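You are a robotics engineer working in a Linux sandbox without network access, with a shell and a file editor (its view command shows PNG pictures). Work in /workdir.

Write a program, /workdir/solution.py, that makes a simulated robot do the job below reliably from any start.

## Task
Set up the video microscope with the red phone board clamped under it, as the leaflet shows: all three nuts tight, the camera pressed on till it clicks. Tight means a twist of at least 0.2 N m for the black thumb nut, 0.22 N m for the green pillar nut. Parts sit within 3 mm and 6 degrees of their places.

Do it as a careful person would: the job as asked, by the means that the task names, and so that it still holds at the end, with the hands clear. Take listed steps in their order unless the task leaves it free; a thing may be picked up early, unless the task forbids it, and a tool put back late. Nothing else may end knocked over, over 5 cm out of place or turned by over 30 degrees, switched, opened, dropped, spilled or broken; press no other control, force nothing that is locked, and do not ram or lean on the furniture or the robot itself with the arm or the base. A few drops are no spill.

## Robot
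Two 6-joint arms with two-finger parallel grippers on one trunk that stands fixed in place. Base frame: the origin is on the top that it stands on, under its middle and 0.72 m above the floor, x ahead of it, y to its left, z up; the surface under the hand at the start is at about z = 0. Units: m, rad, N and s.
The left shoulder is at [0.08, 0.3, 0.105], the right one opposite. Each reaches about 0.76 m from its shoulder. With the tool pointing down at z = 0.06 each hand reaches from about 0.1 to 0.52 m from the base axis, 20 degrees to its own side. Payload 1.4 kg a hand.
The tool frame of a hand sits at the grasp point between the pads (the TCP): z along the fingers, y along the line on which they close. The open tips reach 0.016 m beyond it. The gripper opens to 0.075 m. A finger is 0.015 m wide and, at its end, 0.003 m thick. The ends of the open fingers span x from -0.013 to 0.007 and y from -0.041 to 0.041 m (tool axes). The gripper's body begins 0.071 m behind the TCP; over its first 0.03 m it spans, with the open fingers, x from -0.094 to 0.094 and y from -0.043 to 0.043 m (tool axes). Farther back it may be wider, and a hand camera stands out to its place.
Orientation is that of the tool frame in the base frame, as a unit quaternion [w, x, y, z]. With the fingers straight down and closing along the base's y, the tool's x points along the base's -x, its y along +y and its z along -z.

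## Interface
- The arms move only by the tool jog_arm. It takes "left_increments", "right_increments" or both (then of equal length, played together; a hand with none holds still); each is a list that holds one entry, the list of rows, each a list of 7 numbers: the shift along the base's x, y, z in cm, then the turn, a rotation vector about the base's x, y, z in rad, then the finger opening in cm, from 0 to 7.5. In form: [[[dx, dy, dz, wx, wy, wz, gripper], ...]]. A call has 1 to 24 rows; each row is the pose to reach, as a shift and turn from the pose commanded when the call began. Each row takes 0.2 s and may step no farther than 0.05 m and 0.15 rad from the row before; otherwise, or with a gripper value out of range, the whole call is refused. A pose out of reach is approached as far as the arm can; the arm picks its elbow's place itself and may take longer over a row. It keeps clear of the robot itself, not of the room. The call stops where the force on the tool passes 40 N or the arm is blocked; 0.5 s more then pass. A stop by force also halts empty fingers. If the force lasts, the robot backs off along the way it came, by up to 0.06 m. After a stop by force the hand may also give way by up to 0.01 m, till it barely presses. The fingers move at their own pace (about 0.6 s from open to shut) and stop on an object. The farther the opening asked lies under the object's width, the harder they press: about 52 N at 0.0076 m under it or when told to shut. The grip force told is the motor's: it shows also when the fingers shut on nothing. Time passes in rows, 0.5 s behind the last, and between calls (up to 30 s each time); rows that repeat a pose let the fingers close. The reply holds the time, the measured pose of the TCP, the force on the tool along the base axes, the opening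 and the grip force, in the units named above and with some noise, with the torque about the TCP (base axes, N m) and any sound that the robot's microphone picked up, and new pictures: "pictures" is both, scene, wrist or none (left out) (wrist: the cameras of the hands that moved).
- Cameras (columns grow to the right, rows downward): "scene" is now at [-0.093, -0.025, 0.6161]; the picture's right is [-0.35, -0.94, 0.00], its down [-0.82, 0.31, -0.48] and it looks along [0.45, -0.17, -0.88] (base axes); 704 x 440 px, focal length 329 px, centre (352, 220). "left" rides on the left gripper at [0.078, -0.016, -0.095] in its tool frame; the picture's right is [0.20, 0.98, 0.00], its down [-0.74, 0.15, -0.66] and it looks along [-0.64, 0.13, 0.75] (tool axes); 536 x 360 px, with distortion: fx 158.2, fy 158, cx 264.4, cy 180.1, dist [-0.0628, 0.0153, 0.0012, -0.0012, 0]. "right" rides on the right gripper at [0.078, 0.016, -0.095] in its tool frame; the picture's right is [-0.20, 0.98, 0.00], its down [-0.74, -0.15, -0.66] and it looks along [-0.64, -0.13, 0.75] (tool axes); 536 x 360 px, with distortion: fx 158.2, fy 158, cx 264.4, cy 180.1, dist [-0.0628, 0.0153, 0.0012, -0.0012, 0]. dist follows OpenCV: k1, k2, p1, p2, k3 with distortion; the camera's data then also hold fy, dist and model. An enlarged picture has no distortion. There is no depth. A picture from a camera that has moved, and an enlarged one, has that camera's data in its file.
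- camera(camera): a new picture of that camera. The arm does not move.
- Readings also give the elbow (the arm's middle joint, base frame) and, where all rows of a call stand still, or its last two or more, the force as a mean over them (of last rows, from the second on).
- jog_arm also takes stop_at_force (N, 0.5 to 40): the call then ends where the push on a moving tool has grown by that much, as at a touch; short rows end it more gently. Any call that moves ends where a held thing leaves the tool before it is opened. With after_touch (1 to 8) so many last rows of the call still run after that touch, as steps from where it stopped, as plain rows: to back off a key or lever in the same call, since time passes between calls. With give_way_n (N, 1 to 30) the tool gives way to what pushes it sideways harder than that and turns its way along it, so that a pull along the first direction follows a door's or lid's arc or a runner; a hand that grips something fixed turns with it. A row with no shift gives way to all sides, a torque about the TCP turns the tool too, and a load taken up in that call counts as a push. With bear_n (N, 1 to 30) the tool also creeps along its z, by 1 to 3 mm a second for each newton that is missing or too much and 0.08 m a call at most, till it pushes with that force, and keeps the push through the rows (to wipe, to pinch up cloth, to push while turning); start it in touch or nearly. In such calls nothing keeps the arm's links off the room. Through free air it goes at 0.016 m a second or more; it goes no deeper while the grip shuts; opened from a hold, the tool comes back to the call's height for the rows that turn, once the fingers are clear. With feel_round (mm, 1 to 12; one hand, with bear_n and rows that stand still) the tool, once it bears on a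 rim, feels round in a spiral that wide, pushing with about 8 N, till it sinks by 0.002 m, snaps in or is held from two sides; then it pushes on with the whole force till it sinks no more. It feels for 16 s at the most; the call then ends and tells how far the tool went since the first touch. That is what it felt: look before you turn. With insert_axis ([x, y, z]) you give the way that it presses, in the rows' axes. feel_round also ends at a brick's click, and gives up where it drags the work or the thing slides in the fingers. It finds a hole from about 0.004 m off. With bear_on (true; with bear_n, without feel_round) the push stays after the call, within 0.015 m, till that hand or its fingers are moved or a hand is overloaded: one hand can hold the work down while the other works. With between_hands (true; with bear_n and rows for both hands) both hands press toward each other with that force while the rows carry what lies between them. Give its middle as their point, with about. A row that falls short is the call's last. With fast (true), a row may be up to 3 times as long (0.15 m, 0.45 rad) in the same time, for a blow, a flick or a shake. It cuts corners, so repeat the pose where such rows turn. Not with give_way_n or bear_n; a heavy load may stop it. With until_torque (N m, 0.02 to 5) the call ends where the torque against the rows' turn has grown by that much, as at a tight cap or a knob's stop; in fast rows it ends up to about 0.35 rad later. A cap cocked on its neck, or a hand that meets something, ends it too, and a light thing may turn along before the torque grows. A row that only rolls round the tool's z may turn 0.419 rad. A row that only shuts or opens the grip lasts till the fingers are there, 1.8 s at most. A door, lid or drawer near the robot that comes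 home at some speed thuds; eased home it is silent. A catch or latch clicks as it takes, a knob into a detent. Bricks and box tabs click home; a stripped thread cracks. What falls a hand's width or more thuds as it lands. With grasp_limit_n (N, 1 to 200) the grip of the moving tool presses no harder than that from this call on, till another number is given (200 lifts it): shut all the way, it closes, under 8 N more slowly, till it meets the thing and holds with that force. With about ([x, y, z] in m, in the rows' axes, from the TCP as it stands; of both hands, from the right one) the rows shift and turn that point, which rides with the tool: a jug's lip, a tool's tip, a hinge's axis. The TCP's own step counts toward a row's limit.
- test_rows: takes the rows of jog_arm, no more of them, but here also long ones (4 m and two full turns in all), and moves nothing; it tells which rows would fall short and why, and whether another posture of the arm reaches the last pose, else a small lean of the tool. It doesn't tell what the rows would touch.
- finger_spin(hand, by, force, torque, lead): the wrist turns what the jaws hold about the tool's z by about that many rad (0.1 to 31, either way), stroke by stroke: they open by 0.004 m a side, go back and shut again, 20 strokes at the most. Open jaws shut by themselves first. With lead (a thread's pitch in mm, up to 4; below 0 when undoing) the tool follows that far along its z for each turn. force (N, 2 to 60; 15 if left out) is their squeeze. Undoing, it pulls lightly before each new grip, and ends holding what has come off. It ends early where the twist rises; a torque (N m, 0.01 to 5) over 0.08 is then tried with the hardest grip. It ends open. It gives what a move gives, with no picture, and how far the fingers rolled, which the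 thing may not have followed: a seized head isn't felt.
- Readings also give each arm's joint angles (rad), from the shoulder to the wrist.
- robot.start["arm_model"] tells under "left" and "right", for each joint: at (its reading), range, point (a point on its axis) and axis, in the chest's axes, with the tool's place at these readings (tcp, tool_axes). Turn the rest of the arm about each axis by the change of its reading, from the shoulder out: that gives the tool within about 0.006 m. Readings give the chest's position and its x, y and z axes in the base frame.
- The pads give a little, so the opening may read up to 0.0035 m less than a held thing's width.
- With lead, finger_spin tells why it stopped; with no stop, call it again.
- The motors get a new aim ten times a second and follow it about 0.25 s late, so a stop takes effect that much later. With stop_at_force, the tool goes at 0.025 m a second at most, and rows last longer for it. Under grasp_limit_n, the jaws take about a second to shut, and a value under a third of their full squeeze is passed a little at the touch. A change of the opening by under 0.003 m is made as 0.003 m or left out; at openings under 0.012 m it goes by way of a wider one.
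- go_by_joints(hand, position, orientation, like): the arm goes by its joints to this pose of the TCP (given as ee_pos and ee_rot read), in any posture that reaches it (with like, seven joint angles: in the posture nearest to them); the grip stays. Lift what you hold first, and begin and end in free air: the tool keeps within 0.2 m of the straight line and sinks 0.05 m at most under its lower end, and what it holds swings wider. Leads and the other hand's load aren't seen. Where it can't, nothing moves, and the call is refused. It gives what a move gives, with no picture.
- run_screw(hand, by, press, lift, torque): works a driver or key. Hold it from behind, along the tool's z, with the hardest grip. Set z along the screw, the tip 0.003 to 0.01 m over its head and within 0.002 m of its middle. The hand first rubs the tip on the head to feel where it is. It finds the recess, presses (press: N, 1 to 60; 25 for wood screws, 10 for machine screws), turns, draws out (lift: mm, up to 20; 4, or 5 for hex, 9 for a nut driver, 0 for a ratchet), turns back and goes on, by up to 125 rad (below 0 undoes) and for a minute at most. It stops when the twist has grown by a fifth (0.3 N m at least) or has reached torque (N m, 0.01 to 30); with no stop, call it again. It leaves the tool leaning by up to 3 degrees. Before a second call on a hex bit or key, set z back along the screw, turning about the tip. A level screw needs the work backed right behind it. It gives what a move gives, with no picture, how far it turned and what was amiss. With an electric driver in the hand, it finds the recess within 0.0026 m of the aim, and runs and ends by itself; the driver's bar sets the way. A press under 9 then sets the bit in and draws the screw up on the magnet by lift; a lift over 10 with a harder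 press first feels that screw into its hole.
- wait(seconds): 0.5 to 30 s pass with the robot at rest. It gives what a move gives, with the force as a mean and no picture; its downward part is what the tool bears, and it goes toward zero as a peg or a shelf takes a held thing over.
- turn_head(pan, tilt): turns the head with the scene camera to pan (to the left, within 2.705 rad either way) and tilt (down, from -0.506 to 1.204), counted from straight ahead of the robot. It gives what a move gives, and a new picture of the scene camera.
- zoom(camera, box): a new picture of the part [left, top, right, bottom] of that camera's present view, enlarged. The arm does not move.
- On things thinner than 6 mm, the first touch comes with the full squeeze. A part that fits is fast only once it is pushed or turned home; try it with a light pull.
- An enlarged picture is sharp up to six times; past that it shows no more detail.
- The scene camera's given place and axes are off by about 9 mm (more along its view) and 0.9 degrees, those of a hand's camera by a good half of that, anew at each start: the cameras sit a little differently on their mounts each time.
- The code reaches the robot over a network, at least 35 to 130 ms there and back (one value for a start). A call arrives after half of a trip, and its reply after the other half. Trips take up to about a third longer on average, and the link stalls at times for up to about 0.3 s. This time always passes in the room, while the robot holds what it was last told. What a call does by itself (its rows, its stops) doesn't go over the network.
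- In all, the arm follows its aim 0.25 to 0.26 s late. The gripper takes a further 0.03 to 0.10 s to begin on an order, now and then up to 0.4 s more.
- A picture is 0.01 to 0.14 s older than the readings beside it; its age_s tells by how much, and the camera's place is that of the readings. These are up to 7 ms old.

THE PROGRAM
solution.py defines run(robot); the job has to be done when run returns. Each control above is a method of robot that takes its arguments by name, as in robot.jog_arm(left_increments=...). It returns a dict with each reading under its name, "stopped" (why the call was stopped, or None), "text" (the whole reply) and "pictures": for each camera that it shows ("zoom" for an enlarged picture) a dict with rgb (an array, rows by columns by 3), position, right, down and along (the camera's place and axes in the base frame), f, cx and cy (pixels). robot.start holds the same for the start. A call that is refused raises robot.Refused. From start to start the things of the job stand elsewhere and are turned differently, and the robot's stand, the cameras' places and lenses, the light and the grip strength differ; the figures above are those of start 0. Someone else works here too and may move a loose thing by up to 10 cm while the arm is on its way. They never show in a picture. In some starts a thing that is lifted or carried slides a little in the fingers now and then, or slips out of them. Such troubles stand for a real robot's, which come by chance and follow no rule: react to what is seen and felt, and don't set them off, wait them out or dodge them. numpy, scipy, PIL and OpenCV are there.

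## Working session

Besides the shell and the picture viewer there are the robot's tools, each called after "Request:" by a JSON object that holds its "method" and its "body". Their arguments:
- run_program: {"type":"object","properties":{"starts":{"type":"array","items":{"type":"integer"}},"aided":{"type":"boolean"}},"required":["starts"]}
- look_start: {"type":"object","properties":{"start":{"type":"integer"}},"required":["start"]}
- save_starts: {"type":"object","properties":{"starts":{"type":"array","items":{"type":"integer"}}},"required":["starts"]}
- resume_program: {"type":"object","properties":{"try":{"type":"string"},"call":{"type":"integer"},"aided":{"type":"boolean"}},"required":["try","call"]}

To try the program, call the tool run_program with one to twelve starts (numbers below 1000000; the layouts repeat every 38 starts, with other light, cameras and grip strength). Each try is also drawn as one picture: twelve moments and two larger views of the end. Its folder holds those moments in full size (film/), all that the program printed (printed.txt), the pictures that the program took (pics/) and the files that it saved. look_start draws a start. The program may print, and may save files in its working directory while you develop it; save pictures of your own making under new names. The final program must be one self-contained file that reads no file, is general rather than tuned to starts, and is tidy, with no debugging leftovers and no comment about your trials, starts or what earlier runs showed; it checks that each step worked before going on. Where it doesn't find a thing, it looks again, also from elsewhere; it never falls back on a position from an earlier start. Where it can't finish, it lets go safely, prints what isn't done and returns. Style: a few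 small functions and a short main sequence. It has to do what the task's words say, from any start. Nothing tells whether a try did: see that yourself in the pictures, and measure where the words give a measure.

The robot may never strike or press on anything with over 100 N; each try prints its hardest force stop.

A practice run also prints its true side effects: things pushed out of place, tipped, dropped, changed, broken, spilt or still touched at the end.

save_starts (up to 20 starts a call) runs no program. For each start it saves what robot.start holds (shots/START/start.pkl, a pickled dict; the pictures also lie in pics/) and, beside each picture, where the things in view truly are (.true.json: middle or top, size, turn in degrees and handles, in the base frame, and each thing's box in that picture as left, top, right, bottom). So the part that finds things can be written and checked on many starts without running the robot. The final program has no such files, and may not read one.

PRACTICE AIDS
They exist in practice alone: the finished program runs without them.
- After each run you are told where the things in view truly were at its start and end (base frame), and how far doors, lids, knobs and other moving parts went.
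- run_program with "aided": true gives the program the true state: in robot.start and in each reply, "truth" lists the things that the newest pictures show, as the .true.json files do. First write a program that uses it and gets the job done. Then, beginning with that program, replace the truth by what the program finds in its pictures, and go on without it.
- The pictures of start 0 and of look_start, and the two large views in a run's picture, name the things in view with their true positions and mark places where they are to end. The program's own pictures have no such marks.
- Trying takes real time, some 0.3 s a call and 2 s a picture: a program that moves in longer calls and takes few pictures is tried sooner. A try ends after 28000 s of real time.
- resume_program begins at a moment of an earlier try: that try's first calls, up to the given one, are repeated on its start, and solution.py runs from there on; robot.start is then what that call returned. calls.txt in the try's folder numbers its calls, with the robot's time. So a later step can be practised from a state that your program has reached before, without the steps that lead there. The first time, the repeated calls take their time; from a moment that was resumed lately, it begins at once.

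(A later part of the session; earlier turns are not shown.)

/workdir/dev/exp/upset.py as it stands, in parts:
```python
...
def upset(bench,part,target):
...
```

Request:
{"method": "run_program", "body": {"starts": [1,4,7,10,11,23,25,26], "aided": true}}

```text
start 1: the program ran to its end; ended at 1802 s after 791 calls; force stops 0; side effects: none; picture: runs/051_start1/film.png
truly, at the start (base frame, m): teal board cradle middle [0.452, -0.403, 0.004], turned -176.0 degrees; red phone board middle [0.318, -0.167, 0.01], turned -110.0 degrees; gold board clamp middle [0.126, -0.103, 0.004], turned 113.0 degrees; gold board clamp middle [0.334, -0.021, 0.004], turned -34.0 degrees; long black spacer middle [0.657, -0.174, 0.028], turned 71.0 degrees; short orange spacer middle [0.52, -0.244, 0.01], turned 152.0 degrees; white ring lamp middle [0.395, -0.536, 0.011], turned -88.0 degrees; grey focus arm middle [0.292, -0.636, 0.02], turned -89.0 degrees; black zoom lens middle [0.246, -0.71, 0.043], turned 54.0 degrees; black monitor bracket middle [0.128, -0.461, 0.012], turned 78.0 degrees; thick silver washer middle [0.323, -0.757, 0.003], turned 152.0 degrees; small white monitor middle [0.421, -0.178, 0.043], turned -92.0 degrees; black thumb nut middle [0.102, -0.186, 0.008], turned 118.0 degrees; black thumb nut middle [0.231, -0.18, 0.008], turned -85.0 degrees; blue microscope camera middle [0.404, -0.762, 0.02], turned -95.0 degrees; green pillar nut middle [0.408, -0.641, 0.008], turned 118.0 degrees
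truly, at the end (base frame, m): teal board cradle middle [0.215, -0.073, 0.004], turned -180.0 degrees; red phone board middle [0.318, -0.167, 0.01], turned -110.0 degrees; gold board clamp middle [0.161, -0.149, 0.004], turned 1.0 degrees; gold board clamp middle [0.334, -0.021, 0.004], turned -34.0 degrees; long black spacer middle [0.657, -0.174, 0.028], turned 71.0 degrees; short orange spacer middle [0.52, -0.244, 0.01], turned 152.0 degrees; white ring lamp middle [0.395, -0.536, 0.011], turned -88.0 degrees; grey focus arm middle [0.483, 0.095, 0.02], turned 1.0 degrees; black zoom lens middle [0.246, -0.71, 0.043], turned 54.0 degrees; black monitor bracket middle [0.128, -0.461, 0.012], turned 78.0 degrees; thick silver washer middle [0.323, -0.757, 0.003], turned 152.0 degrees; small white monitor middle [0.421, -0.178, 0.043], turned -92.0 degrees; black thumb nut middle [0.443, -0.37, 0.008], turned 23.0 degrees; blue microscope camera middle [0.44, -0.048, 0.02], turned -88.0 degrees; green pillar nut middle [0.408, -0.641, 0.008], turned 118.0 degrees
get('LIMIT',3000): raise RuntimeError('time limit')
                                        ^^^^^^^^^^^^^^^^^^^^^^^^^^^^^^^^
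RuntimeError: time limit

start 4: the program ran to its end; ended at 1804 s after 791 calls; force stops 0; side effects: mi bracket is still touched; picture: runs/051_start4/film.png
truly, at the start (base frame, m): teal board cradle middle [0.311, 0.17, 0.004], turned 91.0 degrees; red phone board middle [0.328, 0.051, 0.01], turned -87.0 degrees; gold board clamp middle [0.467, 0.141, 0.004], turned -64.0 degrees; gold board clamp middle [0.43, -0.034, 0.004], turned -18.0 degrees; long black spacer middle [0.179, -0.086, 0.028], turned -23.0 degrees; short orange spacer middle [0.638, -0.031, 0.01], turned 63.0 degrees; white ring lamp middle [0.256, -0.282, 0.011], turned -88.0 degrees; grey focus arm middle [0.329, -0.379, 0.02], turned -109.0 degrees; black zoom lens middle [0.443, -0.328, 0.043], turned 2.0 degrees; black monitor bracket middle [0.235, -0.553, 0.012], turned -73.0 degrees; thick silver washer middle [0.563, -0.055, 0.003], turned -140.0 degrees; small white monitor middle [0.507, 0.039, 0.043], turned -109.0 degrees; black thumb nut middle [0.453, 0.23, 0.008], turned 60.0 degrees; black thumb nut middle [0.401, 0.246, 0.008], turned -3.0 degrees; blue microscope camera middle [0.482, -0.201, 0.02], turned -158.0 degrees; green pillar nut middle [0.436, -0.459, 0.008], turned 154.0 degrees
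truly, at the end (base frame, m): teal board cradle middle [0.136, 0.107, 0.004], turned 149.0 degrees; red phone board middle [0.328, 0.051, 0.01], turned -87.0 degrees; gold board clamp middle [0.526, 0.106, 0.004], turned -159.0 degrees; gold board clamp middle [0.43, -0.034, 0.004], turned -18.0 degrees; long black spacer middle [0.261, 0.159, 0.028], turned -120.0 degrees; short orange spacer middle [0.638, -0.031, 0.01], turned 63.0 degrees; white ring lamp middle [0.256, -0.282, 0.011], turned -88.0 degrees; grey focus arm middle [0.234, -0.411, 0.02], turned 167.0 degrees; black zoom lens middle [0.458, -0.13, 0.043], turned -11.0 degrees; black monitor bracket middle [0.407, 0.162, 0.044], turned -22.0 degrees; thick silver washer middle [0.563, -0.055, 0.003], turned -140.0 degrees; small white monitor middle [0.508, 0.039, 0.043], turned -110.0 degrees; black thumb nut middle [0.158, -0.13, 0.008], turned 35.0 degrees; black thumb nut middle [0.401, 0.246, 0.008], turned -3.0 degrees; blue microscope camera middle [0.238, 0.031, 0.02], turned -146.0 degrees; green pillar nut middle [0.436, -0.459, 0.008], turned 154.0 degrees
get('LIMIT',3000): raise RuntimeError('time limit')
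                                        ^^^^^^^^^^^^^^^^^^^^^^^^^^^^^^^^
RuntimeError: time limit

start 7: the program ran to its end; ended at 1807 s after 722 calls; force stops 0; side effects: none; picture: runs/051_start7/film.png
truly, at the start (base frame, m): teal board cradle middle [0.125, -0.123, 0.004], turned 74.0 degrees; red phone board middle [0.356, 0.034, 0.01], turned -75.0 degrees; gold board clamp middle [0.129, -0.021, 0.004], turned -63.0 degrees; gold board clamp middle [0.199, -0.027, 0.004], turned -6.0 degrees; long black spacer middle [0.447, 0.023, 0.028], turned -26.0 degrees; short orange spacer middle [0.227, 0.035, 0.01], turned 128.0 degrees; white ring lamp middle [0.466, -0.226, 0.011], turned -13.0 degrees; grey focus arm middle [0.324, -0.348, 0.02], turned -69.0 degrees; black zoom lens middle [0.46, -0.394, 0.043], turned 160.0 degrees; black monitor bracket middle [0.171, -0.45, 0.012], turned -17.0 degrees; thick silver washer middle [0.162, -0.28, 0.003], turned -14.0 degrees; small white monitor middle [0.598, -0.114, 0.043], turned -68.0 degrees; black thumb nut middle [0.501, -0.09, 0.008], turned 45.0 degrees; black thumb nut middle [0.384, 0.19, 0.008], turned -174.0 degrees; blue microscope camera middle [0.472, -0.496, 0.02], turned 159.0 degrees; green pillar nut middle [0.262, -0.552, 0.008], turned -15.0 degrees
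truly, at the end (base frame, m): teal board cradle middle [0.481, 0.156, 0.004], turned 90.0 degrees; red phone board middle [0.356, 0.034, 0.01], turned -75.0 degrees; gold board clamp middle [0.141, -0.099, 0.004], turned 148.0 degrees; gold board clamp middle [0.199, -0.027, 0.004], turned -6.0 degrees; long black spacer middle [0.447, 0.023, 0.028], turned -26.0 degrees; short orange spacer middle [0.227, 0.035, 0.01], turned 128.0 degrees; white ring lamp middle [0.426, -0.277, 0.011], turned -13.0 degrees; grey focus arm middle [0.431, -0.463, 0.029], turned -152.0 degrees; black zoom lens middle [0.459, -0.072, 0.043], turned 172.0 degrees; black monitor bracket middle [0.171, -0.45, 0.012], turned -17.0 degrees; thick silver washer middle [0.162, -0.28, 0.003], turned -14.0 degrees; small white monitor middle [0.598, -0.114, 0.043], turned -68.0 degrees; black thumb nut middle [0.21, 0.118, 0.008], turned 157.0 degrees; black thumb nut middle [0.384, 0.19, 0.008], turned -174.0 degrees; blue microscope camera middle [0.13, -0.01, 0.02], turned -159.0 degrees; green pillar nut middle [0.262, -0.552, 0.008], turned -15.0 degrees
get('LIMIT',3000): raise RuntimeError('time limit')
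                                        ^^^^^^^^^^^^^^^^^^^^^^^^^^^^^^^^
RuntimeError: time limit

start 10: the program ran to its end; ended at 1822 s after 781 calls; force stops 0; side effects: mi nut1 is still touched; picture: runs/051_start10/film.png
truly, at the start (base frame, m): teal board cradle middle [0.124, -0.083, 0.004], turned -55.0 degrees; red phone board middle [0.301, 0.088, 0.01], turned -110.0 degrees; gold board clamp middle [0.31, 0.25, 0.004], turned 97.0 degrees; gold board clamp middle [0.525, 0.274, 0.004], turned -93.0 degrees; long black spacer middle [0.374, 0.258, 0.028], turned 119.0 degrees; short orange spacer middle [0.438, 0.059, 0.01], turned 114.0 degrees; white ring lamp middle [0.389, -0.423, 0.011], turned -170.0 degrees; grey focus arm middle [0.243, -0.358, 0.02], turned 8.0 degrees; black zoom lens middle [0.223, -0.247, 0.043], turned 47.0 degrees; black monitor bracket middle [0.222, -0.5, 0.012], turned 6.0 degrees; thick silver washer middle [0.434, -0.066, 0.003], turned -150.0 degrees; small white monitor middle [0.564, 0.08, 0.043], turned -102.0 degrees; black thumb nut middle [0.391, 0.164, 0.008], turned -117.0 degrees; black thumb nut middle [0.066, 0.108, 0.008], turned 4.0 degrees; blue microscope camera middle [0.601, -0.025, 0.02], turned 167.0 degrees; green pillar nut middle [0.429, -0.13, 0.008], turned -37.0 degrees
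truly, at the end (base frame, m): teal board cradle middle [0.37, -0.281, 0.004], turned -136.0 degrees; red phone board middle [0.301, 0.088, 0.01], turned -110.0 degrees; gold board clamp middle [0.31, 0.25, 0.004], turned 97.0 degrees; gold board clamp middle [0.525, 0.274, 0.004], turned -93.0 degrees; long black spacer middle [0.178, 0.073, 0.028], turned 62.0 degrees; short orange spacer middle [0.438, 0.059, 0.01], turned 114.0 degrees; white ring lamp middle [0.389, -0.423, 0.011], turned -170.0 degrees; grey focus arm middle [0.522, 0.149, 0.02], turned -51.0 degrees; black zoom lens middle [0.152, -0.156, 0.043], turned 76.0 degrees; black monitor bracket middle [0.216, -0.502, 0.012], turned 5.0 degrees; thick silver washer middle [0.434, -0.066, 0.003], turned -150.0 degrees; small white monitor middle [0.564, 0.08, 0.043], turned -102.0 degrees; black thumb nut middle [0.389, 0.164, 0.008], turned -132.0 degrees; black thumb nut middle [0.431, -0.002, 0.191], turned 111.0 degrees; blue microscope camera middle [0.451, -0.156, 0.02], turned 176.0 degrees; green pillar nut middle [0.222, 0.154, 0.008], turned -26.0 degrees
get('LIMIT',3000): raise RuntimeError('time limit')
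                                        ^^^^^^^^^^^^^^^^^^^^^^^^^^^^^^^^
RuntimeError: time limit

start 11: the program ran to its end; ended at 1801 s after 732 calls; force stops 0; side effects: mi camera is still touched; picture: runs/051_start11/film.png
truly, at the start (base frame, m): teal board cradle middle [0.207, 0.214, 0.004], turned 144.0 degrees; red phone board middle [0.324, 0.224, 0.01], turned -106.0 degrees; gold board clamp middle [0.381, 0.349, 0.004], turned -84.0 degrees; gold board clamp middle [0.148, 0.021, 0.004], turned -178.0 degrees; long black spacer middle [0.402, -0.131, 0.028], turned -132.0 degrees; short orange spacer middle [0.279, 0.336, 0.01], turned -103.0 degrees; white ring lamp middle [0.602, 0.09, 0.011], turned 148.0 degrees; grey focus arm middle [0.144, -0.142, 0.02], turned -43.0 degrees; black zoom lens middle [0.462, -0.048, 0.043], turned 102.0 degrees; black monitor bracket middle [0.316, -0.4, 0.012], turned 19.0 degrees; thick silver washer middle [0.168, -0.275, 0.003], turned -156.0 degrees; small white monitor middle [0.499, 0.227, 0.043], turned -99.0 degrees; black thumb nut middle [0.577, 0.28, 0.008], turned -53.0 degrees; black thumb nut middle [0.431, 0.177, 0.008], turned 42.0 degrees; blue microscope camera middle [0.473, 0.043, 0.02], turned -94.0 degrees; green pillar nut middle [0.391, -0.232, 0.008], turned -174.0 degrees
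truly, at the end (base frame, m): 
get('LIMIT',3000): raise RuntimeError('time limit')
                                        ^^^^^^^^^^^^^^^^^^^^^^^^^^^^^^^^
RuntimeError: time limit

start 23: the program ran to its end; ended at 1802 s after 773 calls; force stops 0; side effects: none; picture: runs/051_start23/film.png
truly, at the start (base frame, m): teal board cradle middle [0.483, -0.061, 0.004], turned -146.0 degrees; red phone board middle [0.339, 0.083, 0.01], turned -92.0 degrees; gold board clamp middle [0.397, 0.169, 0.004], turned 108.0 degrees; gold board clamp middle [0.128, -0.027, 0.004], turned -28.0 degrees; long black spacer middle [0.267, 0.045, 0.028], turned 174.0 degrees; short orange spacer middle [0.526, 0.134, 0.01], turned 12.0 degrees; white ring lamp middle [0.285, -0.327, 0.011], turned 11.0 degrees; grey focus arm middle [0.106, -0.173, 0.02], turned -89.0 degrees; black zoom lens middle [0.38, -0.551, 0.043], turned -38.0 degrees; black monitor bracket middle [0.382, -0.451, 0.012], turned 180.0 degrees; thick silver washer middle [0.197, -0.328, 0.003], turned -86.0 degrees; small white monitor middle [0.436, 0.063, 0.043], turned -104.0 degrees; black thumb nut middle [0.615, -0.083, 0.008], turned -27.0 degrees; black thumb nut middle [0.662, 0.026, 0.008], turned -132.0 degrees; blue microscope camera middle [0.454, -0.227, 0.02], turned 22.0 degrees; green pillar nut middle [0.436, -0.363, 0.008], turned -17.0 degrees
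truly, at the end (base frame, m): teal board cradle middle [0.483, -0.061, 0.004], turned -146.0 degrees; red phone board middle [0.339, 0.083, 0.01], turned -92.0 degrees; gold board clamp middle [0.397, 0.169, 0.004], turned 108.0 degrees; gold board clamp middle [0.128, -0.027, 0.004], turned -28.0 degrees; long black spacer middle [0.259, 0.018, 0.028], turned -30.0 degrees; short orange spacer middle [0.526, 0.134, 0.01], turned 12.0 degrees; white ring lamp middle [0.284, -0.327, 0.011], turned 11.0 degrees; grey focus arm middle [0.517, 0.248, 0.02], turned -144.0 degrees; black zoom lens middle [0.38, -0.551, 0.043], turned -38.0 degrees; black monitor bracket middle [0.348, -0.482, 0.013], turned 54.0 degrees; thick silver washer middle [0.197, -0.328, 0.003], turned -86.0 degrees; small white monitor middle [0.436, 0.063, 0.043], turned -104.0 degrees; black thumb nut middle [0.615, -0.083, 0.008], turned -27.0 degrees; black thumb nut middle [0.192, 0.024, 0.008], turned -113.0 degrees; blue microscope camera middle [0.19, 0.106, 0.02], turned -87.0 degrees; green pillar nut middle [0.436, -0.363, 0.008], turned -17.0 degrees
solution.py:640: RuntimeWarning: Mean of empty slice.
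  return like[:, inside].mean(1) - 0.7 * like[:, ~inside].mean(1)
  ret = um.true_divide(
get('LIMIT',3000): raise RuntimeError('time limit')
                                        ^^^^^^^^^^^^^^^^^^^^^^^^^^^^^^^^
RuntimeError: time limit

start 25: the program ran to its end; ended at 1802 s after 617 calls; force stops 0; side effects: none; picture: runs/051_start25/film.png
truly, at the start (base frame, m): teal board cradle middle [0.221, 0.122, 0.004], turned 161.0 degrees; red phone board middle [0.324, 0.084, 0.01], turned -82.0 degrees; gold board clamp middle [0.2, 0.242, 0.004], turned 37.0 degrees; gold board clamp middle [0.45, 0.236, 0.004], turned 146.0 degrees; long black spacer middle [0.317, 0.208, 0.028], turned 159.0 degrees; short orange spacer middle [0.418, 0.141, 0.01], turned -147.0 degrees; white ring lamp middle [0.311, -0.243, 0.011], turned -87.0 degrees; grey focus arm middle [0.326, -0.322, 0.02], turned -91.0 degrees; black zoom lens middle [0.534, -0.024, 0.043], turned 151.0 degrees; black monitor bracket middle [0.252, -0.413, 0.012], turned -4.0 degrees; thick silver washer middle [0.425, -0.054, 0.003], turned -10.0 degrees; small white monitor middle [0.505, 0.078, 0.043], turned -114.0 degrees; black thumb nut middle [0.403, 0.292, 0.008], turned -51.0 degrees; black thumb nut middle [0.534, 0.173, 0.008], turned 139.0 degrees; blue microscope camera middle [0.143, -0.194, 0.02], turned -153.0 degrees; green pillar nut middle [0.297, -0.493, 0.008], turned 2.0 degrees
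truly, at the end (base frame, m): teal board cradle middle [0.221, 0.122, 0.004], turned 161.0 degrees; red phone board middle [0.324, 0.084, 0.01], turned -82.0 degrees; gold board clamp middle [0.2, 0.242, 0.004], turned 37.0 degrees; gold board clamp middle [0.45, 0.236, 0.004], turned 146.0 degrees; long black spacer middle [0.317, 0.208, 0.028], turned 159.0 degrees; short orange spacer middle [0.418, 0.141, 0.01], turned -147.0 degrees; white ring lamp middle [0.311, -0.243, 0.011], turned -87.0 degrees; grey focus arm middle [0.506, 0.357, 0.029], turned -2.0 degrees; black zoom lens middle [0.534, -0.024, 0.043], turned 151.0 degrees; black monitor bracket middle [0.252, -0.413, 0.012], turned -4.0 degrees; thick silver washer middle [0.425, -0.054, 0.003], turned -10.0 degrees; small white monitor middle [0.505, 0.078, 0.043], turned -114.0 degrees; black thumb nut middle [0.403, 0.292, 0.008], turned -51.0 degrees; black thumb nut middle [0.167, -0.124, 0.012], turned 0.0 degrees; blue microscope camera middle [0.352, -0.326, 0.02], turned -137.0 degrees; green pillar nut middle [0.252, 0.203, 0.008], turned -83.0 degrees
get('LIMIT',3000): raise RuntimeError('time limit')
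                                        ^^^^^^^^^^^^^^^^^^^^^^^^^^^^^^^^
RuntimeError: time limit

start 26: the program ran to its end; ended at 1817 s after 788 calls; force stops 0; side effects: none; picture: runs/051_start26/film.png
truly, at the start (base frame, m): teal board cradle middle [0.266, 0.099, 0.004], turned -92.0 degrees; red phone board middle [0.405, 0.114, 0.01], turned -107.0 degrees; gold board clamp middle [0.148, 0.046, 0.004], turned 131.0 degrees; gold board clamp middle [0.078, 0.149, 0.004], turned 36.0 degrees; long black spacer middle [0.107, -0.027, 0.028], turned 85.0 degrees; short orange spacer middle [0.447, -0.053, 0.01], turned 55.0 degrees; white ring lamp middle [0.462, -0.264, 0.011], turned 95.0 degrees; grey focus arm middle [0.285, -0.32, 0.02], turned -57.0 degrees; black zoom lens middle [0.459, -0.352, 0.043], turned -170.0 degrees; black monitor bracket middle [0.249, -0.517, 0.012], turned -102.0 degrees; thick silver washer middle [0.57, -0.069, 0.003], turned -13.0 degrees; small white monitor middle [0.525, 0.152, 0.043], turned -51.0 degrees; black thumb nut middle [0.623, 0.203, 0.008], turned -15.0 degrees; black thumb nut middle [0.151, 0.215, 0.008], turned 57.0 degrees; blue microscope camera middle [0.452, -0.154, 0.02], turned 169.0 degrees; green pillar nut middle [0.165, -0.048, 0.008], turned -173.0 degrees
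truly, at the end (base frame, m): teal board cradle middle [0.266, 0.099, 0.004], turned -92.0 degrees; red phone board middle [0.405, 0.114, 0.01], turned -107.0 degrees; gold board clamp middle [0.148, 0.046, 0.004], turned 131.0 degrees; gold board clamp middle [0.078, 0.149, 0.004], turned 36.0 degrees; long black spacer middle [0.366, 0.232, 0.028], turned -30.0 degrees; short orange spacer middle [0.45, -0.067, 0.01], turned 180.0 degrees; white ring lamp middle [0.462, -0.264, 0.011], turned 95.0 degrees; grey focus arm middle [0.285, -0.32, 0.02], turned -57.0 degrees; black zoom lens middle [0.462, 0.27, 0.022], turned 136.0 degrees; black monitor bracket middle [0.215, -0.47, 0.012], turned -2.0 degrees; thick silver washer middle [0.57, -0.069, 0.003], turned -13.0 degrees; small white monitor middle [0.525, 0.152, 0.043], turned -51.0 degrees; black thumb nut middle [0.277, 0.212, 0.008], turned -158.0 degrees; black thumb nut middle [0.18, 0.118, 0.008], turned -160.0 degrees; blue microscope camera middle [0.15, -0.116, 0.02], turned -65.0 degrees; monitor rest middle [0.525, 0.152, 0.009], turned -51.0 degrees
get('LIMIT',3000): raise RuntimeError('time limit')
                                        ^^^^^^^^^^^^^^^^^^^^^^^^^^^^^^^^
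RuntimeError: time limit
```

```bash
cd /workdir
for s in 1 4; do echo "== $s"; grep -E "UPSET|STATE|=====|TROUBLE|LIE|FOUND" runs/051_start$s/dbg.txt | grep -v FOUND | sed -E 's/ drop 0 sweep 0//; s/np\.float64//g; s/ +/ /g' | cut -c1-215 | head -70; done
```

```text
== 1
[56 94s] UPSET teal cradle [-0. 0. -1.] right pinch 0 tilt 20s14 cost 10.3 lean 79 [140. 20.]
[77 167s] STATE found teal cradle True [143. 24. 4.] up [-0. -0. 1.] [([144.0, 24.0, 4.0], [0.0, 0.007], {'yaw': 117.0, 'tilt': 0})]
[78 167s] UPSET teal cradle [-0. 0. -1.] right pinch 2 tilt 45 cost 5.6 lean 117 [130. 90.]
[83 187s] LIE teal cradle [-0. -0. 1.] -> [-0. -0. 1.] ['[0 0 1] 0.96/340', '[ 0 0 -1] 0.90/234']
[102 216s] STATE found teal cradle True [184. -5. 4.] up [ 0. 0. -1.] [([184.0, -5.0, 4.0], [0.0, 0.007], {'yaw': 121.0, 'tilt': 180})]
[103 216s] ===== teal cradle left pinch w56 tilt -50 cost 4.9 lean 79 [230. -70. 0.] 1.0
[112 255s] LIE teal cradle [-0. -0. -1.] -> [-0. -0. -1.] ['[0 0 1] 0.24/354', '[ 0 0 -1] 0.66/220']
[133 287s] STATE found teal cradle True [223. -71. 4.] up [ 0. -0. 1.] [([226.0, -72.0, 4.0], [0.0, 0.007], {'yaw': -180.0, 'tilt': 0})]
[134 287s] ===== teal cradle right pinch 0 tilt 0 cost 0.1 [150. 40. 0.] 1.0
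[140 309s] LIE teal cradle [-0. 0. 1.] -> [-0. 0. 1.] ['[0 0 1] 0.95/285', '[ 0 0 -1] 0.97/272']
[143 315s] STATE END teal cradle True [224. -71. 4.] up [-0. -0. 1.] [([226.0, -72.0, 4.0], [0.0, 0.007], {'yaw': -180.0, 'tilt': 0})]
[144 315s] TROUBLE no upset
[144 315s] ===== monitor bracket right pinch 0 tilt 0 cost 0.1 [445. -28. 0.] 1.0
[150 336s] STATE END monitor bracket True [ 125. -448. 12.] up [-0. 0. 1.] [([128.0, -461.0, 12.0], [0.0, 0.024], {'yaw': 78.0, 'tilt': 0})]
[151 336s] UPSET left gold clamp [-1. 0. 0.] right pinch 1 tilt 45 cost 4.2 lean 79 [429.75 -40.43]
[173 375s] STATE found left gold clamp True [420. -33. 11.] up [-0.99 -0.04 -0.16] [([417.0, -31.0, 10.0], [0.0, 0.02], {'yaw': -120.0, 'tilt': 90}), ([334.0, -21.0, 4.0], [0.0, 0.008], {'yaw': -34.0, 'tilt': 0})]
[174 375s] ===== left gold clamp right pinch w49 tilt -50 cost 1.8 lean 22 [ 160. -150. 0.] 1.0
[179 401s] LIE left gold clamp [-1. -0. -0.2] -> [-1. -0. -0.2] ['[0 0 1] 0.74/183', '[-1 0 0] 0.90/158']
[198 428s] STATE found left gold clamp True [ 159. -152. 4.] up [-0. 0. 1.] [([161.0, -149.0, 4.0], [0.0, 0.008], {'yaw': 1.0, 'tilt': 0}), ([334.0, -21.0, 4.0], [0.0, 0.008], {'yaw': -34.0, 'tilt': 0})]
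[199 428s] ===== left gold clamp right pinch 0 tilt 0 cost 0.1 [170. 30. 0.] 1.0
[205 444s] LIE left gold clamp [-0. 0. 1.] -> [-0. 0. 1.] ['[0 0 1] 0.96/157', '[-1 0 0] 0.31/156']
[208 450s] STATE END left gold clamp True [ 160. -149. 4.] up [ 0. -0. 1.] [([161.0, -149.0, 4.0], [0.0, 0.008], {'yaw': 1.0, 'tilt': 0}), ([334.0, -21.0, 4.0], [0.0, 0.008], {'yaw': -34.0, 'tilt': 0})]
[209 450s] TROUBLE no upset
[209 450s] ===== focus arm right pinch 0 tilt 10 cost 0.2 [150. 117. 0.] 1.0
[215 470s] STATE END focus arm True [ 288. -636. 20.] up [ 0. -0. 1.] [([292.0, -636.0, 20.0], [0.0, 0.04], {'yaw': -89.0, 'tilt': 0})]
[216 470s] TROUBLE no upset
[216 470s] ===== focus arm right pinch 0 tilt 10 cost 0.2 [150. 117. 0.] 1.0
[220 489s] STATE END focus arm True [ 287. -635. 20.] up [ 0. -0. 1.] [([292.0, -636.0, 20.0], [0.0, 0.04], {'yaw': -89.0, 'tilt': 0})]
[221 489s] UPSET blue camera [ 0. 0. -1.] right pinch 0 tilt 62 cost 5.5 lean 101 [ 490. -450.]
[252 547s] STATE found blue camera True [ 492. -444. 22.] up [ 0. 1. -0.] [([494.0, -442.0, 22.0], [-0.005, 0.049], {'yaw': -180.0, 'tilt': 90})]
[253 547s] UPSET blue camera [ 0. 0. -1.] right pinch w44 tilt -70 cost 1.6 lean 163 [170. 170.]
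[258 573s] LIE blue camera [-0.3 1. -0. ] -> [-0.3 1. -0. ] ['[0 0 1] 0.23/477', '[0 1 0] 0.36/429', '[ 0 0 -1] 0.34/269', '[ 0 -1 0] 0.93/365']
[281 616s] STATE found blue camera True [172. 131. 20.] up [ 0. -0. -1.] [([171.0, 126.0, 20.0], [0.0, 0.04], {'yaw': 62.0, 'tilt': 180})]
[283 626s] ===== blue camera right pinch w44 tilt -58 cost 4.9 lean 79 [510. -70. 0.] 1.0
[287 650s] LIE blue camera [ 0. 0. -1.] -> [ 0. 0. -1.] ['[0 0 1] 0.51/376', '[0 1 0] 0.29/240', '[ 0 0 -1] 0.74/391', '[ 0 -1 0] 0.20/516']
[307 680s] STATE found blue camera True [542. -97. 23.] up [-0.09 -0.99 0.07] [([540.0, -94.0, 22.0], [-0.003, 0.048], {'yaw': 45.0, 'tilt': 90})]
[309 690s] ===== blue camera right pinch w44 tilt -90 cost 0.4 [160. 50. 22.] 0.0
[313 723s] LIE blue camera [0.3 0.9 0.1] -> [0.3 0.9 0.1] ['[0 0 1] 0.19/577', '[0 1 0] 0.90/477', '[ 0 0 -1] 0.26/396', '[ 0 -1 0] 0.42/460']
[330 753s] ===== blue camera right pinch w44 tilt -37 cost 1.2 [440. -50. 0.] 1.0
[334 771s] LIE blue camera [0. 1. 0.] -> [0. 1. 0.] ['[0 0 1] 0.25/527', '[0 1 0] 0.70/437', '[ 0 0 -1] 0.21/448', '[ 0 -1 0] 0.09/425']
[351 799s] ===== blue camera right pinch 0 tilt 10 cost 0.8 [160. 30. 0.] 1.0
[355 809s] LIE blue camera [0. 0. 1.] -> [0. 0. 1.] ['[0 0 1] 0.72/591', '[0 1 0] 0.39/520', '[ 0 0 -1] 0.49/416', '[ 0 -1 0] 0.32/492']
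[358 816s] STATE END blue camera True [439. -50. 20.] up [-0. 0. 1.] [([439.0, -48.0, 20.0], [0.0, 0.04], {'yaw': -66.0, 'tilt': 0})]
[359 816s] UPSET focus arm [0. 1. 0.] right pinch 1 tilt 45 cost 8.2 lean 79 [170.74 163.52]
[385 902s] STATE found focus arm True [143. 123. 29.] up [-0.08 0.89 0.44] [([143.0, 120.0, 29.0], [-0.01, 0.067], {'yaw': -62.0, 'tilt': 63})]
[387 924s] ===== focus arm left pinch w40 tilt -0 cost 0.7 [180. 23. 26.] 0.0
[394 951s] LIE focus arm [-0.1 0.9 0.4] -> [-0.1 0.9 0.4] ['[0 0 1] 0.21/318', '[0 1 0] 0.16/391', '[ 0 0 -1] 0.18/409', '[ 0 -1 0] 0.16/426']
[410 976s] ===== focus arm right pinch w40 tilt 0 cost 1.6 lean 20 [126. 9. 0.] 1.0
[417 1001s] LIE focus arm [0. 1. 0.] -> [0. 1. 0.] ['[0 0 1] 0.18/428', '[0 1 0] 0.80/294', '[ 0 0 -1] 0.25/441', '[ 0 -1 0] 0.34/312']
[445 1060s] STATE found focus arm True [113. 72. 26.] up [ 0. 1. -0.] [([115.0, 71.0, 25.0], [-0.001, 0.052], {'yaw': 73.0, 'tilt': 90})]
[446 1060s] ===== focus arm right pinch w40 tilt 0 cost 3.2 lean 24 [480. 137. 0.] 1.0
[451 1098s] LIE focus arm [ 0. 1. -0.] -> [ 0. 1. -0.] ['[0 0 1] 0.20/399', '[0 1 0] 0.47/357', '[ 0 0 -1] 0.15/478', '[ 0 -1 0] 0.15/470']
[473 1133s] STATE found focus arm True [483. 95. 20.] up [0. 0. 1.] [([483.0, 95.0, 20.0], [0.0, 0.04], {'yaw': 1.0, 'tilt': 0})]
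[474 1133s] ===== focus arm left pinch 0 tilt 0 cost 0.1 [150. 117. 0.] 1.0
[482 1166s] LIE focus arm [0. 0. 1.] -> [0. 0. 1.] ['[0 0 1] 0.68/407', '[0 1 0] 0.19/358', '[ 0 0 -1] 0.40/475', '[ 0 -1 0] 0.29/369']
[485 1172s] STATE END focus arm True [482. 95. 20.] up [0. 0. 1.] [([483.0, 95.0, 20.0], [0.0, 0.04], {'yaw': 1.0, 'tilt': 0})]
[486 1172s] UPSET right thumb nut [ 0. 0. -1.] left pinch 0 tilt 53 cost 5.3 lean 90 [180. 230.]
[510 1214s] STATE found right thumb nut True [181. 214. 13.] up [-0. 1. 0.] [([102.0, -186.0, 8.0], [0.0, 0.015], {'yaw': 118.0, 'tilt': 0}), ([183.0, 209.0, 12.0], [-0.005, 0.029], {'yaw': -180.0, 'tilt': 90})]
[511 1214s] UPSET right thumb nut [ 0. 0. -1.] left pinch w26 tilt 50 cost 4.4 lean 153 [180. 160.]
[515 1231s] LIE right thumb nut [-0.3 1. 0. ] -> [ 0. -1. -0.] ['[0 0 1] 0.32/94', '[0 1 0] 0.78/128', '[ 0 0 -1] 0.38/117', '[ 0 -1 0] 0.90/100']
[516 1231s] TROUBLE in upset the right thumb nut is not where it was
[516 1231s] UPSET right thumb nut [ 0. 0. -1.] left pinch w26 tilt -70 cost 2.2 lean 153 [170. 20.]
[520 1244s] LIE right thumb nut [0. 1. 0.] -> [ 0. -1. -0.] ['[0 0 1] 0.34/118', '[0 1 0] 0.61/107', '[ 0 0 -1] 0.29/99', '[ 0 -1 0] 0.74/136']
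[521 1244s] TROUBLE in upset the right thumb nut is not where it was
[521 1244s] ===== right thumb nut left pinch w26 tilt 50 cost 1.1 [170. 20. 0.] 1.0
[525 1264s] LIE right thumb nut [0. 1. 0.] -> [0. 1. 0.] ['[0 0 1] 0.40/121', '[0 1 0] 0.71/104', '[ 0 0 -1] 0.40/100', '[ 0 -1 0] 0.51/151']
[542 1292s] ===== right thumb nut left pinch 0 tilt 0 cost 0.0 [170. 90. 0.] 1.0
[546 1298s] LIE right thumb nut [0. 0. 1.] -> [0. 0. 1.] ['[0 0 1] 0.91/123', '[0 1 0] 0.42/110', '[ 0 0 -1] 0.35/141', '[ 0 -1 0] 0.36/134']
[549 1305s] STATE END right thumb nut True [170. 19. 7.] up [0. 0. 1.] [([102.0, -186.0, 8.0], [0.0, 0.015], {'yaw': 118.0, 'tilt': 0}), ([173.0, 16.0, 8.0], [0.0, 0.015], {'yaw': -113.0, 'tilt': 0})]
[550 1305s] UPSET teal cradle [-0. 0. -1.] left pinch 0 tilt -40 cost 9.0 lean 109 [140. -50.]
== 4
[58 102s] UPSET teal cradle [-0. 0. -1.] left pinch 0 tilt 45 cost 4.8 lean 101 [150. 20.]
[81 153s] STATE found teal cradle True [208. 117. 4.] up [-0. 0. -1.] [([207.0, 116.0, 4.0], [0.0, 0.007], {'yaw': 60.0, 'tilt': 180})]
[82 153s] ===== teal cradle right pinch w56 tilt -50 cost 4.4 lean 73 [130. 110. 0.] 1.0
[91 188s] LIE teal cradle [-0. 0. -1.] -> [-0. 0. -1.] ['[0 0 1] 0.51/344', '[ 0 0 -1] 0.91/226']
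[112 221s] STATE found teal cradle True [138. 105. 4.] up [-0. 0. 1.] [([136.0, 107.0, 4.0], [0.0, 0.007], {'yaw': 149.0, 'tilt': 0})]
[113 221s] ===== teal cradle left pinch 0 tilt 0 cost 0.1 [220. 70. 0.] 1.0
[119 244s] LIE teal cradle [ 0. -0. 1.] -> [ 0. -0. 1.] ['[0 0 1] 0.84/298', '[ 0 0 -1] 0.84/273']
[122 250s] STATE END teal cradle True [137. 105. 4.] up [ 0. -0. 1.] [([136.0, 107.0, 4.0], [0.0, 0.007], {'yaw': 149.0, 'tilt': 0})]
[123 250s] UPSET blue camera [ 0. 0. -1.] right pinch 0 tilt 50 cost 6.2 lean 90 [ 130. -470.]
[146 301s] STATE found blue camera True [ 86. -476. 22.] up [ 0. -1. -0.] [([84.0, -472.0, 22.0], [-0.006, 0.05], {'yaw': -91.0, 'tilt': 90})]
[147 301s] UPSET blue camera [ 0. 0. -1.] right pinch w44 tilt -60 cost 2.9 lean 174 [ 310. -470.]
[152 325s] LIE blue camera [-0. 1. -0.] -> [-0. 1. -0.] ['[0 0 1] 0.13/477', '[0 1 0] 0.92/342', '[ 0 0 -1] 0.14/256', '[ 0 -1 0] 0.40/369']
[172 353s] STATE found blue camera True [ 290. -446. 20.] up [ 0. 0. -1.] [([283.0, -443.0, 20.0], [0.0, 0.04], {'yaw': 152.0, 'tilt': 180})]
[173 353s] ===== blue camera right pinch w44 tilt -62 cost 5.3 lean 79 [250. 160. 0.] 1.0
[177 382s] LIE blue camera [-0. 0. -1.] -> [-0. 0. -1.] ['[0 0 1] 0.61/372', '[0 1 0] 0.17/400', '[ 0 0 -1] 0.76/392', '[ 0 -1 0] 0.16/440']
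[203 434s] STATE found blue camera True [222. 187. 22.] up [ 0. 1. -0.] [([223.0, 186.0, 22.0], [-0.007, 0.051], {'yaw': 45.0, 'tilt': 90})]
[204 434s] ===== blue camera left pinch w44 tilt -90 cost 0.1 [330. 197. 22.] 0.0
[212 486s] LIE blue camera [ 0. 1. -0.] -> [ 0. 1. -0.] ['[0 0 1] 0.16/604', '[0 1 0] 0.92/523', '[ 0 0 -1] 0.26/414', '[ 0 -1 0] 0.52/504']
[228 510s] ===== blue camera right pinch w44 tilt -34 cost 1.1 [240. 30. 0.] 1.0
[234 538s] LIE blue camera [0. 1. 0.] -> [0. 1. 0.] ['[0 0 1] 0.15/375', '[0 1 0] 0.85/500', '[ 0 0 -1] 0.20/474', '[ 0 -1 0] 0.89/199']
[251 565s] ===== blue camera left pinch 0 tilt 0 cost 0.8 [260. 160. 0.] 1.0
[257 587s] LIE blue camera [0. 0. 1.] -> [0. 0. 1.] ['[0 0 1] 0.66/579', '[0 1 0] 0.38/516', '[ 0 0 -1] 0.55/347', '[ 0 -1 0] 0.36/396']
[260 593s] STATE END blue camera True [240. 30. 20.] up [-0. 0. 1.] [([238.0, 31.0, 20.0], [0.0, 0.04], {'yaw': -146.0, 'tilt': 0})]
[261 593s] UPSET long spacer [0. 1. 0.] right pinch 1 tilt -20 cost 1.5 lean 73 [150. -50.]
[288 647s] STATE found long spacer True [153. -81. 15.] up [0. 1. 0.] [([152.0, -81.0, 15.0], [0.0, 0.03], {'yaw': -94.0, 'tilt': 90})]
[289 647s] ===== long spacer left pinch w30 tilt -45 cost 0.5 [260. 160. 0.] 1.0
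[296 676s] LIE long spacer [-0. 1. -0.] -> [-0. 1. -0.] ['[0 0 1] 0.51/100', '[0 1 0] 0.91/210']
[313 704s] ===== long spacer left pinch 0 tilt 0 cost 0.0 [150. -50. 0.] 1.0
[317 714s] LIE long spacer [0. 0. 1.] -> [0. 0. 1.] ['[0 0 1] 0.98/236', '[0 1 0] 0.53/186']
[320 720s] STATE END long spacer True [260. 158. 27.] up [-0. 0. 1.] [([261.0, 159.0, 28.0], [0.0, 0.055], {'yaw': -120.0, 'tilt': 180})]
[321 720s] UPSET focus arm [ 0. 0. -1.] right pinch 5 tilt 56 cost 10.8 lean 128 [ 279.26 -366.48]
[341 763s] TROUBLE in upset a pose is out of reach
[341 763s] UPSET focus arm [ 0. 0. -1.] right pinch 5 tilt -60 cost 7.8 lean 135 [ 449.26 -173.52]
[344 780s] TROUBLE in upset the focus arm is not where it was
[405 899s] STATE found focus arm True [ 237. -415. 20.] up [-0. 0. 1.] [([231.0, -418.0, 21.0], [0.0, 0.042], {'yaw': 167.0, 'tilt': 179})]
[406 899s] TROUBLE no upset
[406 899s] ===== focus arm right pinch 0 tilt 0 cost 0.1 [154. -59. 0.] 1.0
[412 926s] STATE END focus arm True [ 237. -416. 20.] up [-0. 0. 1.] [([231.0, -418.0, 21.0], [0.0, 0.042], {'yaw': 167.0, 'tilt': 179})]
[413 926s] TROUBLE no upset
[413 926s] ===== focus arm right pinch 0 tilt 0 cost 0.1 [154. -59. 0.] 1.0
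[417 954s] STATE END focus arm True [ 237. -417. 20.] up [-0. 0. 1.] [([231.0, -418.0, 21.0], [0.0, 0.042], {'yaw': 167.0, 'tilt': 179})]
[418 954s] UPSET right thumb nut [ 0. 0. -1.] right pinch 0 tilt 53 cost 5.5 lean 90 [500. -70.]
[447 1009s] STATE found right thumb nut True [498. -86. 13.] up [ 0. -1. 0.] [([496.0, -88.0, 12.0], [-0.005, 0.029], {'yaw': 0.0, 'tilt': 90}), ([401.0, 246.0, 8.0], [0.0, 0.015], {'yaw': -3.0, 'tilt': 0})]
[448 1009s] UPSET right thumb nut [ 0. 0. -1.] left pinch w26 tilt 60 cost 2.1 lean 153 [170. 260.]
[457 1043s] LIE right thumb nut [0.5 0.9 0. ] -> [0.5 0.9 0. ] ['[0 0 1] 0.29/100', '[0 1 0] 0.86/125', '[ 0 0 -1] 0.35/155', '[ 0 -1 0] 0.88/105']
[464 1055s] TROUBLE in upset something is in the way at the right thumb nut
[473 1072s] STATE found right thumb nut True [497. -86. 13.] up [-0. 1. 0.] [([496.0, -88.0, 12.0], [-0.005, 0.029], {'yaw': 0.0, 'tilt': 90}), ([401.0, 246.0, 8.0], [0.0, 0.015], {'yaw': -3.0, 'tilt': 0})]
[474 1072s] UPSET right thumb nut [ 0. 0. -1.] left pinch w26 tilt 60 cost 2.1 lean 153 [170. 260.]
[479 1100s] LIE right thumb nut [0.5 0.9 0. ] -> [0.5 0.9 0. ] ['[0 0 1] 0.39/122', '[0 1 0] 0.86/125', '[ 0 0 -1] 0.31/154', '[ 0 -1 0] 0.89/105']
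[486 1112s] TROUBLE in upset something is in the way at the right thumb nut
[496 1128s] STATE found right thumb nut True [499. -86. 13.] up [-0.17 -0.98 0.04] [([496.0, -88.0, 12.0], [-0.005, 0.029], {'yaw': 0.0, 'tilt': 90}), ([401.0, 246.0, 8.0], [0.0, 0.015], {'yaw': -3.0, 'tilt': 0})]
[497 1128s] ===== right thumb nut right pinch w26 tilt 50 cost 1.2 [160. -60. 0.] 1.0
[501 1170s] LIE right thumb nut [0.2 1. 0. ] -> [0.2 1. 0. ] ['[0 0 1] 0.26/91', '[0 1 0] 0.95/105', '[ 0 0 -1] 0.40/104', '[ 0 -1 0] 0.52/150']
[518 1201s] ===== right thumb nut left pinch 0 tilt 0 cost 0.1 [410. 50. 0.] 1.0
[523 1219s] LIE right thumb nut [0. 0. 1.] -> [0. 0. 1.] ['[0 0 1] 0.85/122', '[0 1 0] 0.43/107', '[ 0 0 -1] 0.56/144', '[ 0 -1 0] 0.33/135']
[526 1226s] STATE END right thumb nut True [162. -56. 7.] up [-0. 0. 1.] [([161.0, -56.0, 8.0], [0.0, 0.015], {'yaw': 102.0, 'tilt': 0}), ([401.0, 246.0, 8.0], [0.0, 0.015], {'yaw': -3.0, 'tilt': 0})]
[527 1226s] UPSET monitor bracket [-1. 0. 0.] right pinch 1 tilt 30 cost 6.7 lean 74 [542. 164.57]
[555 1305s] STATE found monitor bracket True [400. 138. 15.] up [1. 0. 0.] [([399.0, 137.0, 13.0], [-0.004, 0.031], {'yaw': 85.0, 'tilt': 90})]
[556 1305s] ===== monitor bracket left pinch w24 tilt 0s-26 cost 4.8 lean 20 [446. 210. 0.] 1.0
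[562 1341s] LIE monitor bracket [1. 0. 0.] -> [1. 0. 0.] ['[0 0 1] 0.37/360', '[-1 0 0] 0.93/338', '[ 0 0 -1] 0.38/260', '[1 0 0] 0.94/299']
[582 1372s] STATE found monitor bracket True [517. 181. 12.] up [-0. 0. 1.] [([519.0, 176.0, 12.0], [0.0, 0.024], {'yaw': -6.0, 'tilt': 0})]
[583 1372s] ===== monitor bracket left pinch 1 tilt 10 cost 0.5 [325. 152. 0.] 1.0
[589 1393s] LIE monitor bracket [-0. 0. 1.] -> [-0. 0. 1.] ['[0 0 1] 0.88/397', '[-1 0 0] 0.51/224', '[ 0 0 -1] 0.86/295', '[1 0 0] 0.53/225']
[592 1398s] STATE END monitor bracket True [520. 178. 12.] up [0. 0. 1.] [([519.0, 176.0, 12.0], [0.0, 0.024], {'yaw': -6.0, 'tilt': 0})]
[593 1398s] UPSET right thumb nut [0. 1. 0.] left pinch 0 tilt -30 cost 1.7 lean 79 [ 160. -130.]
[600 1411s] LIE right thumb nut [-0. 0. 1.] -> [-0. 0. 1.] ['[0 0 1] 1.00/72', '[0 1 0] 0.16/126', '[ 0 0 -1] 1.00/64', '[ 0 -1 0] 0.32/107']
[625 1449s] STATE found right thumb nut True [ 162. -119. 13.] up [-0. 1. 0.] [([159.0, -116.0, 12.0], [-0.005, 0.029], {'yaw': 179.0, 'tilt': 90}), ([401.0, 246.0, 8.0], [0.0, 0.015], {'yaw': -3.0, 'tilt': 0})]
[626 1449s] ===== right thumb nut left pinch w26 tilt -34 cost 1.5 [ 160. -130. 0.] 1.0
[631 1481s] LIE right thumb nut [0.5 0.9 0. ] -> [0.5 0.9 0. ] ['[0 0 1] 0.21/97', '[0 1 0] 0.70/116', '[ 0 0 -1] 0.43/72', '[ 0 -1 0] 0.90/83']
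[653 1517s] ===== right thumb nut right pinch 0 tilt 0 cost 0.0 [160. -60. 0.] 1.0
```

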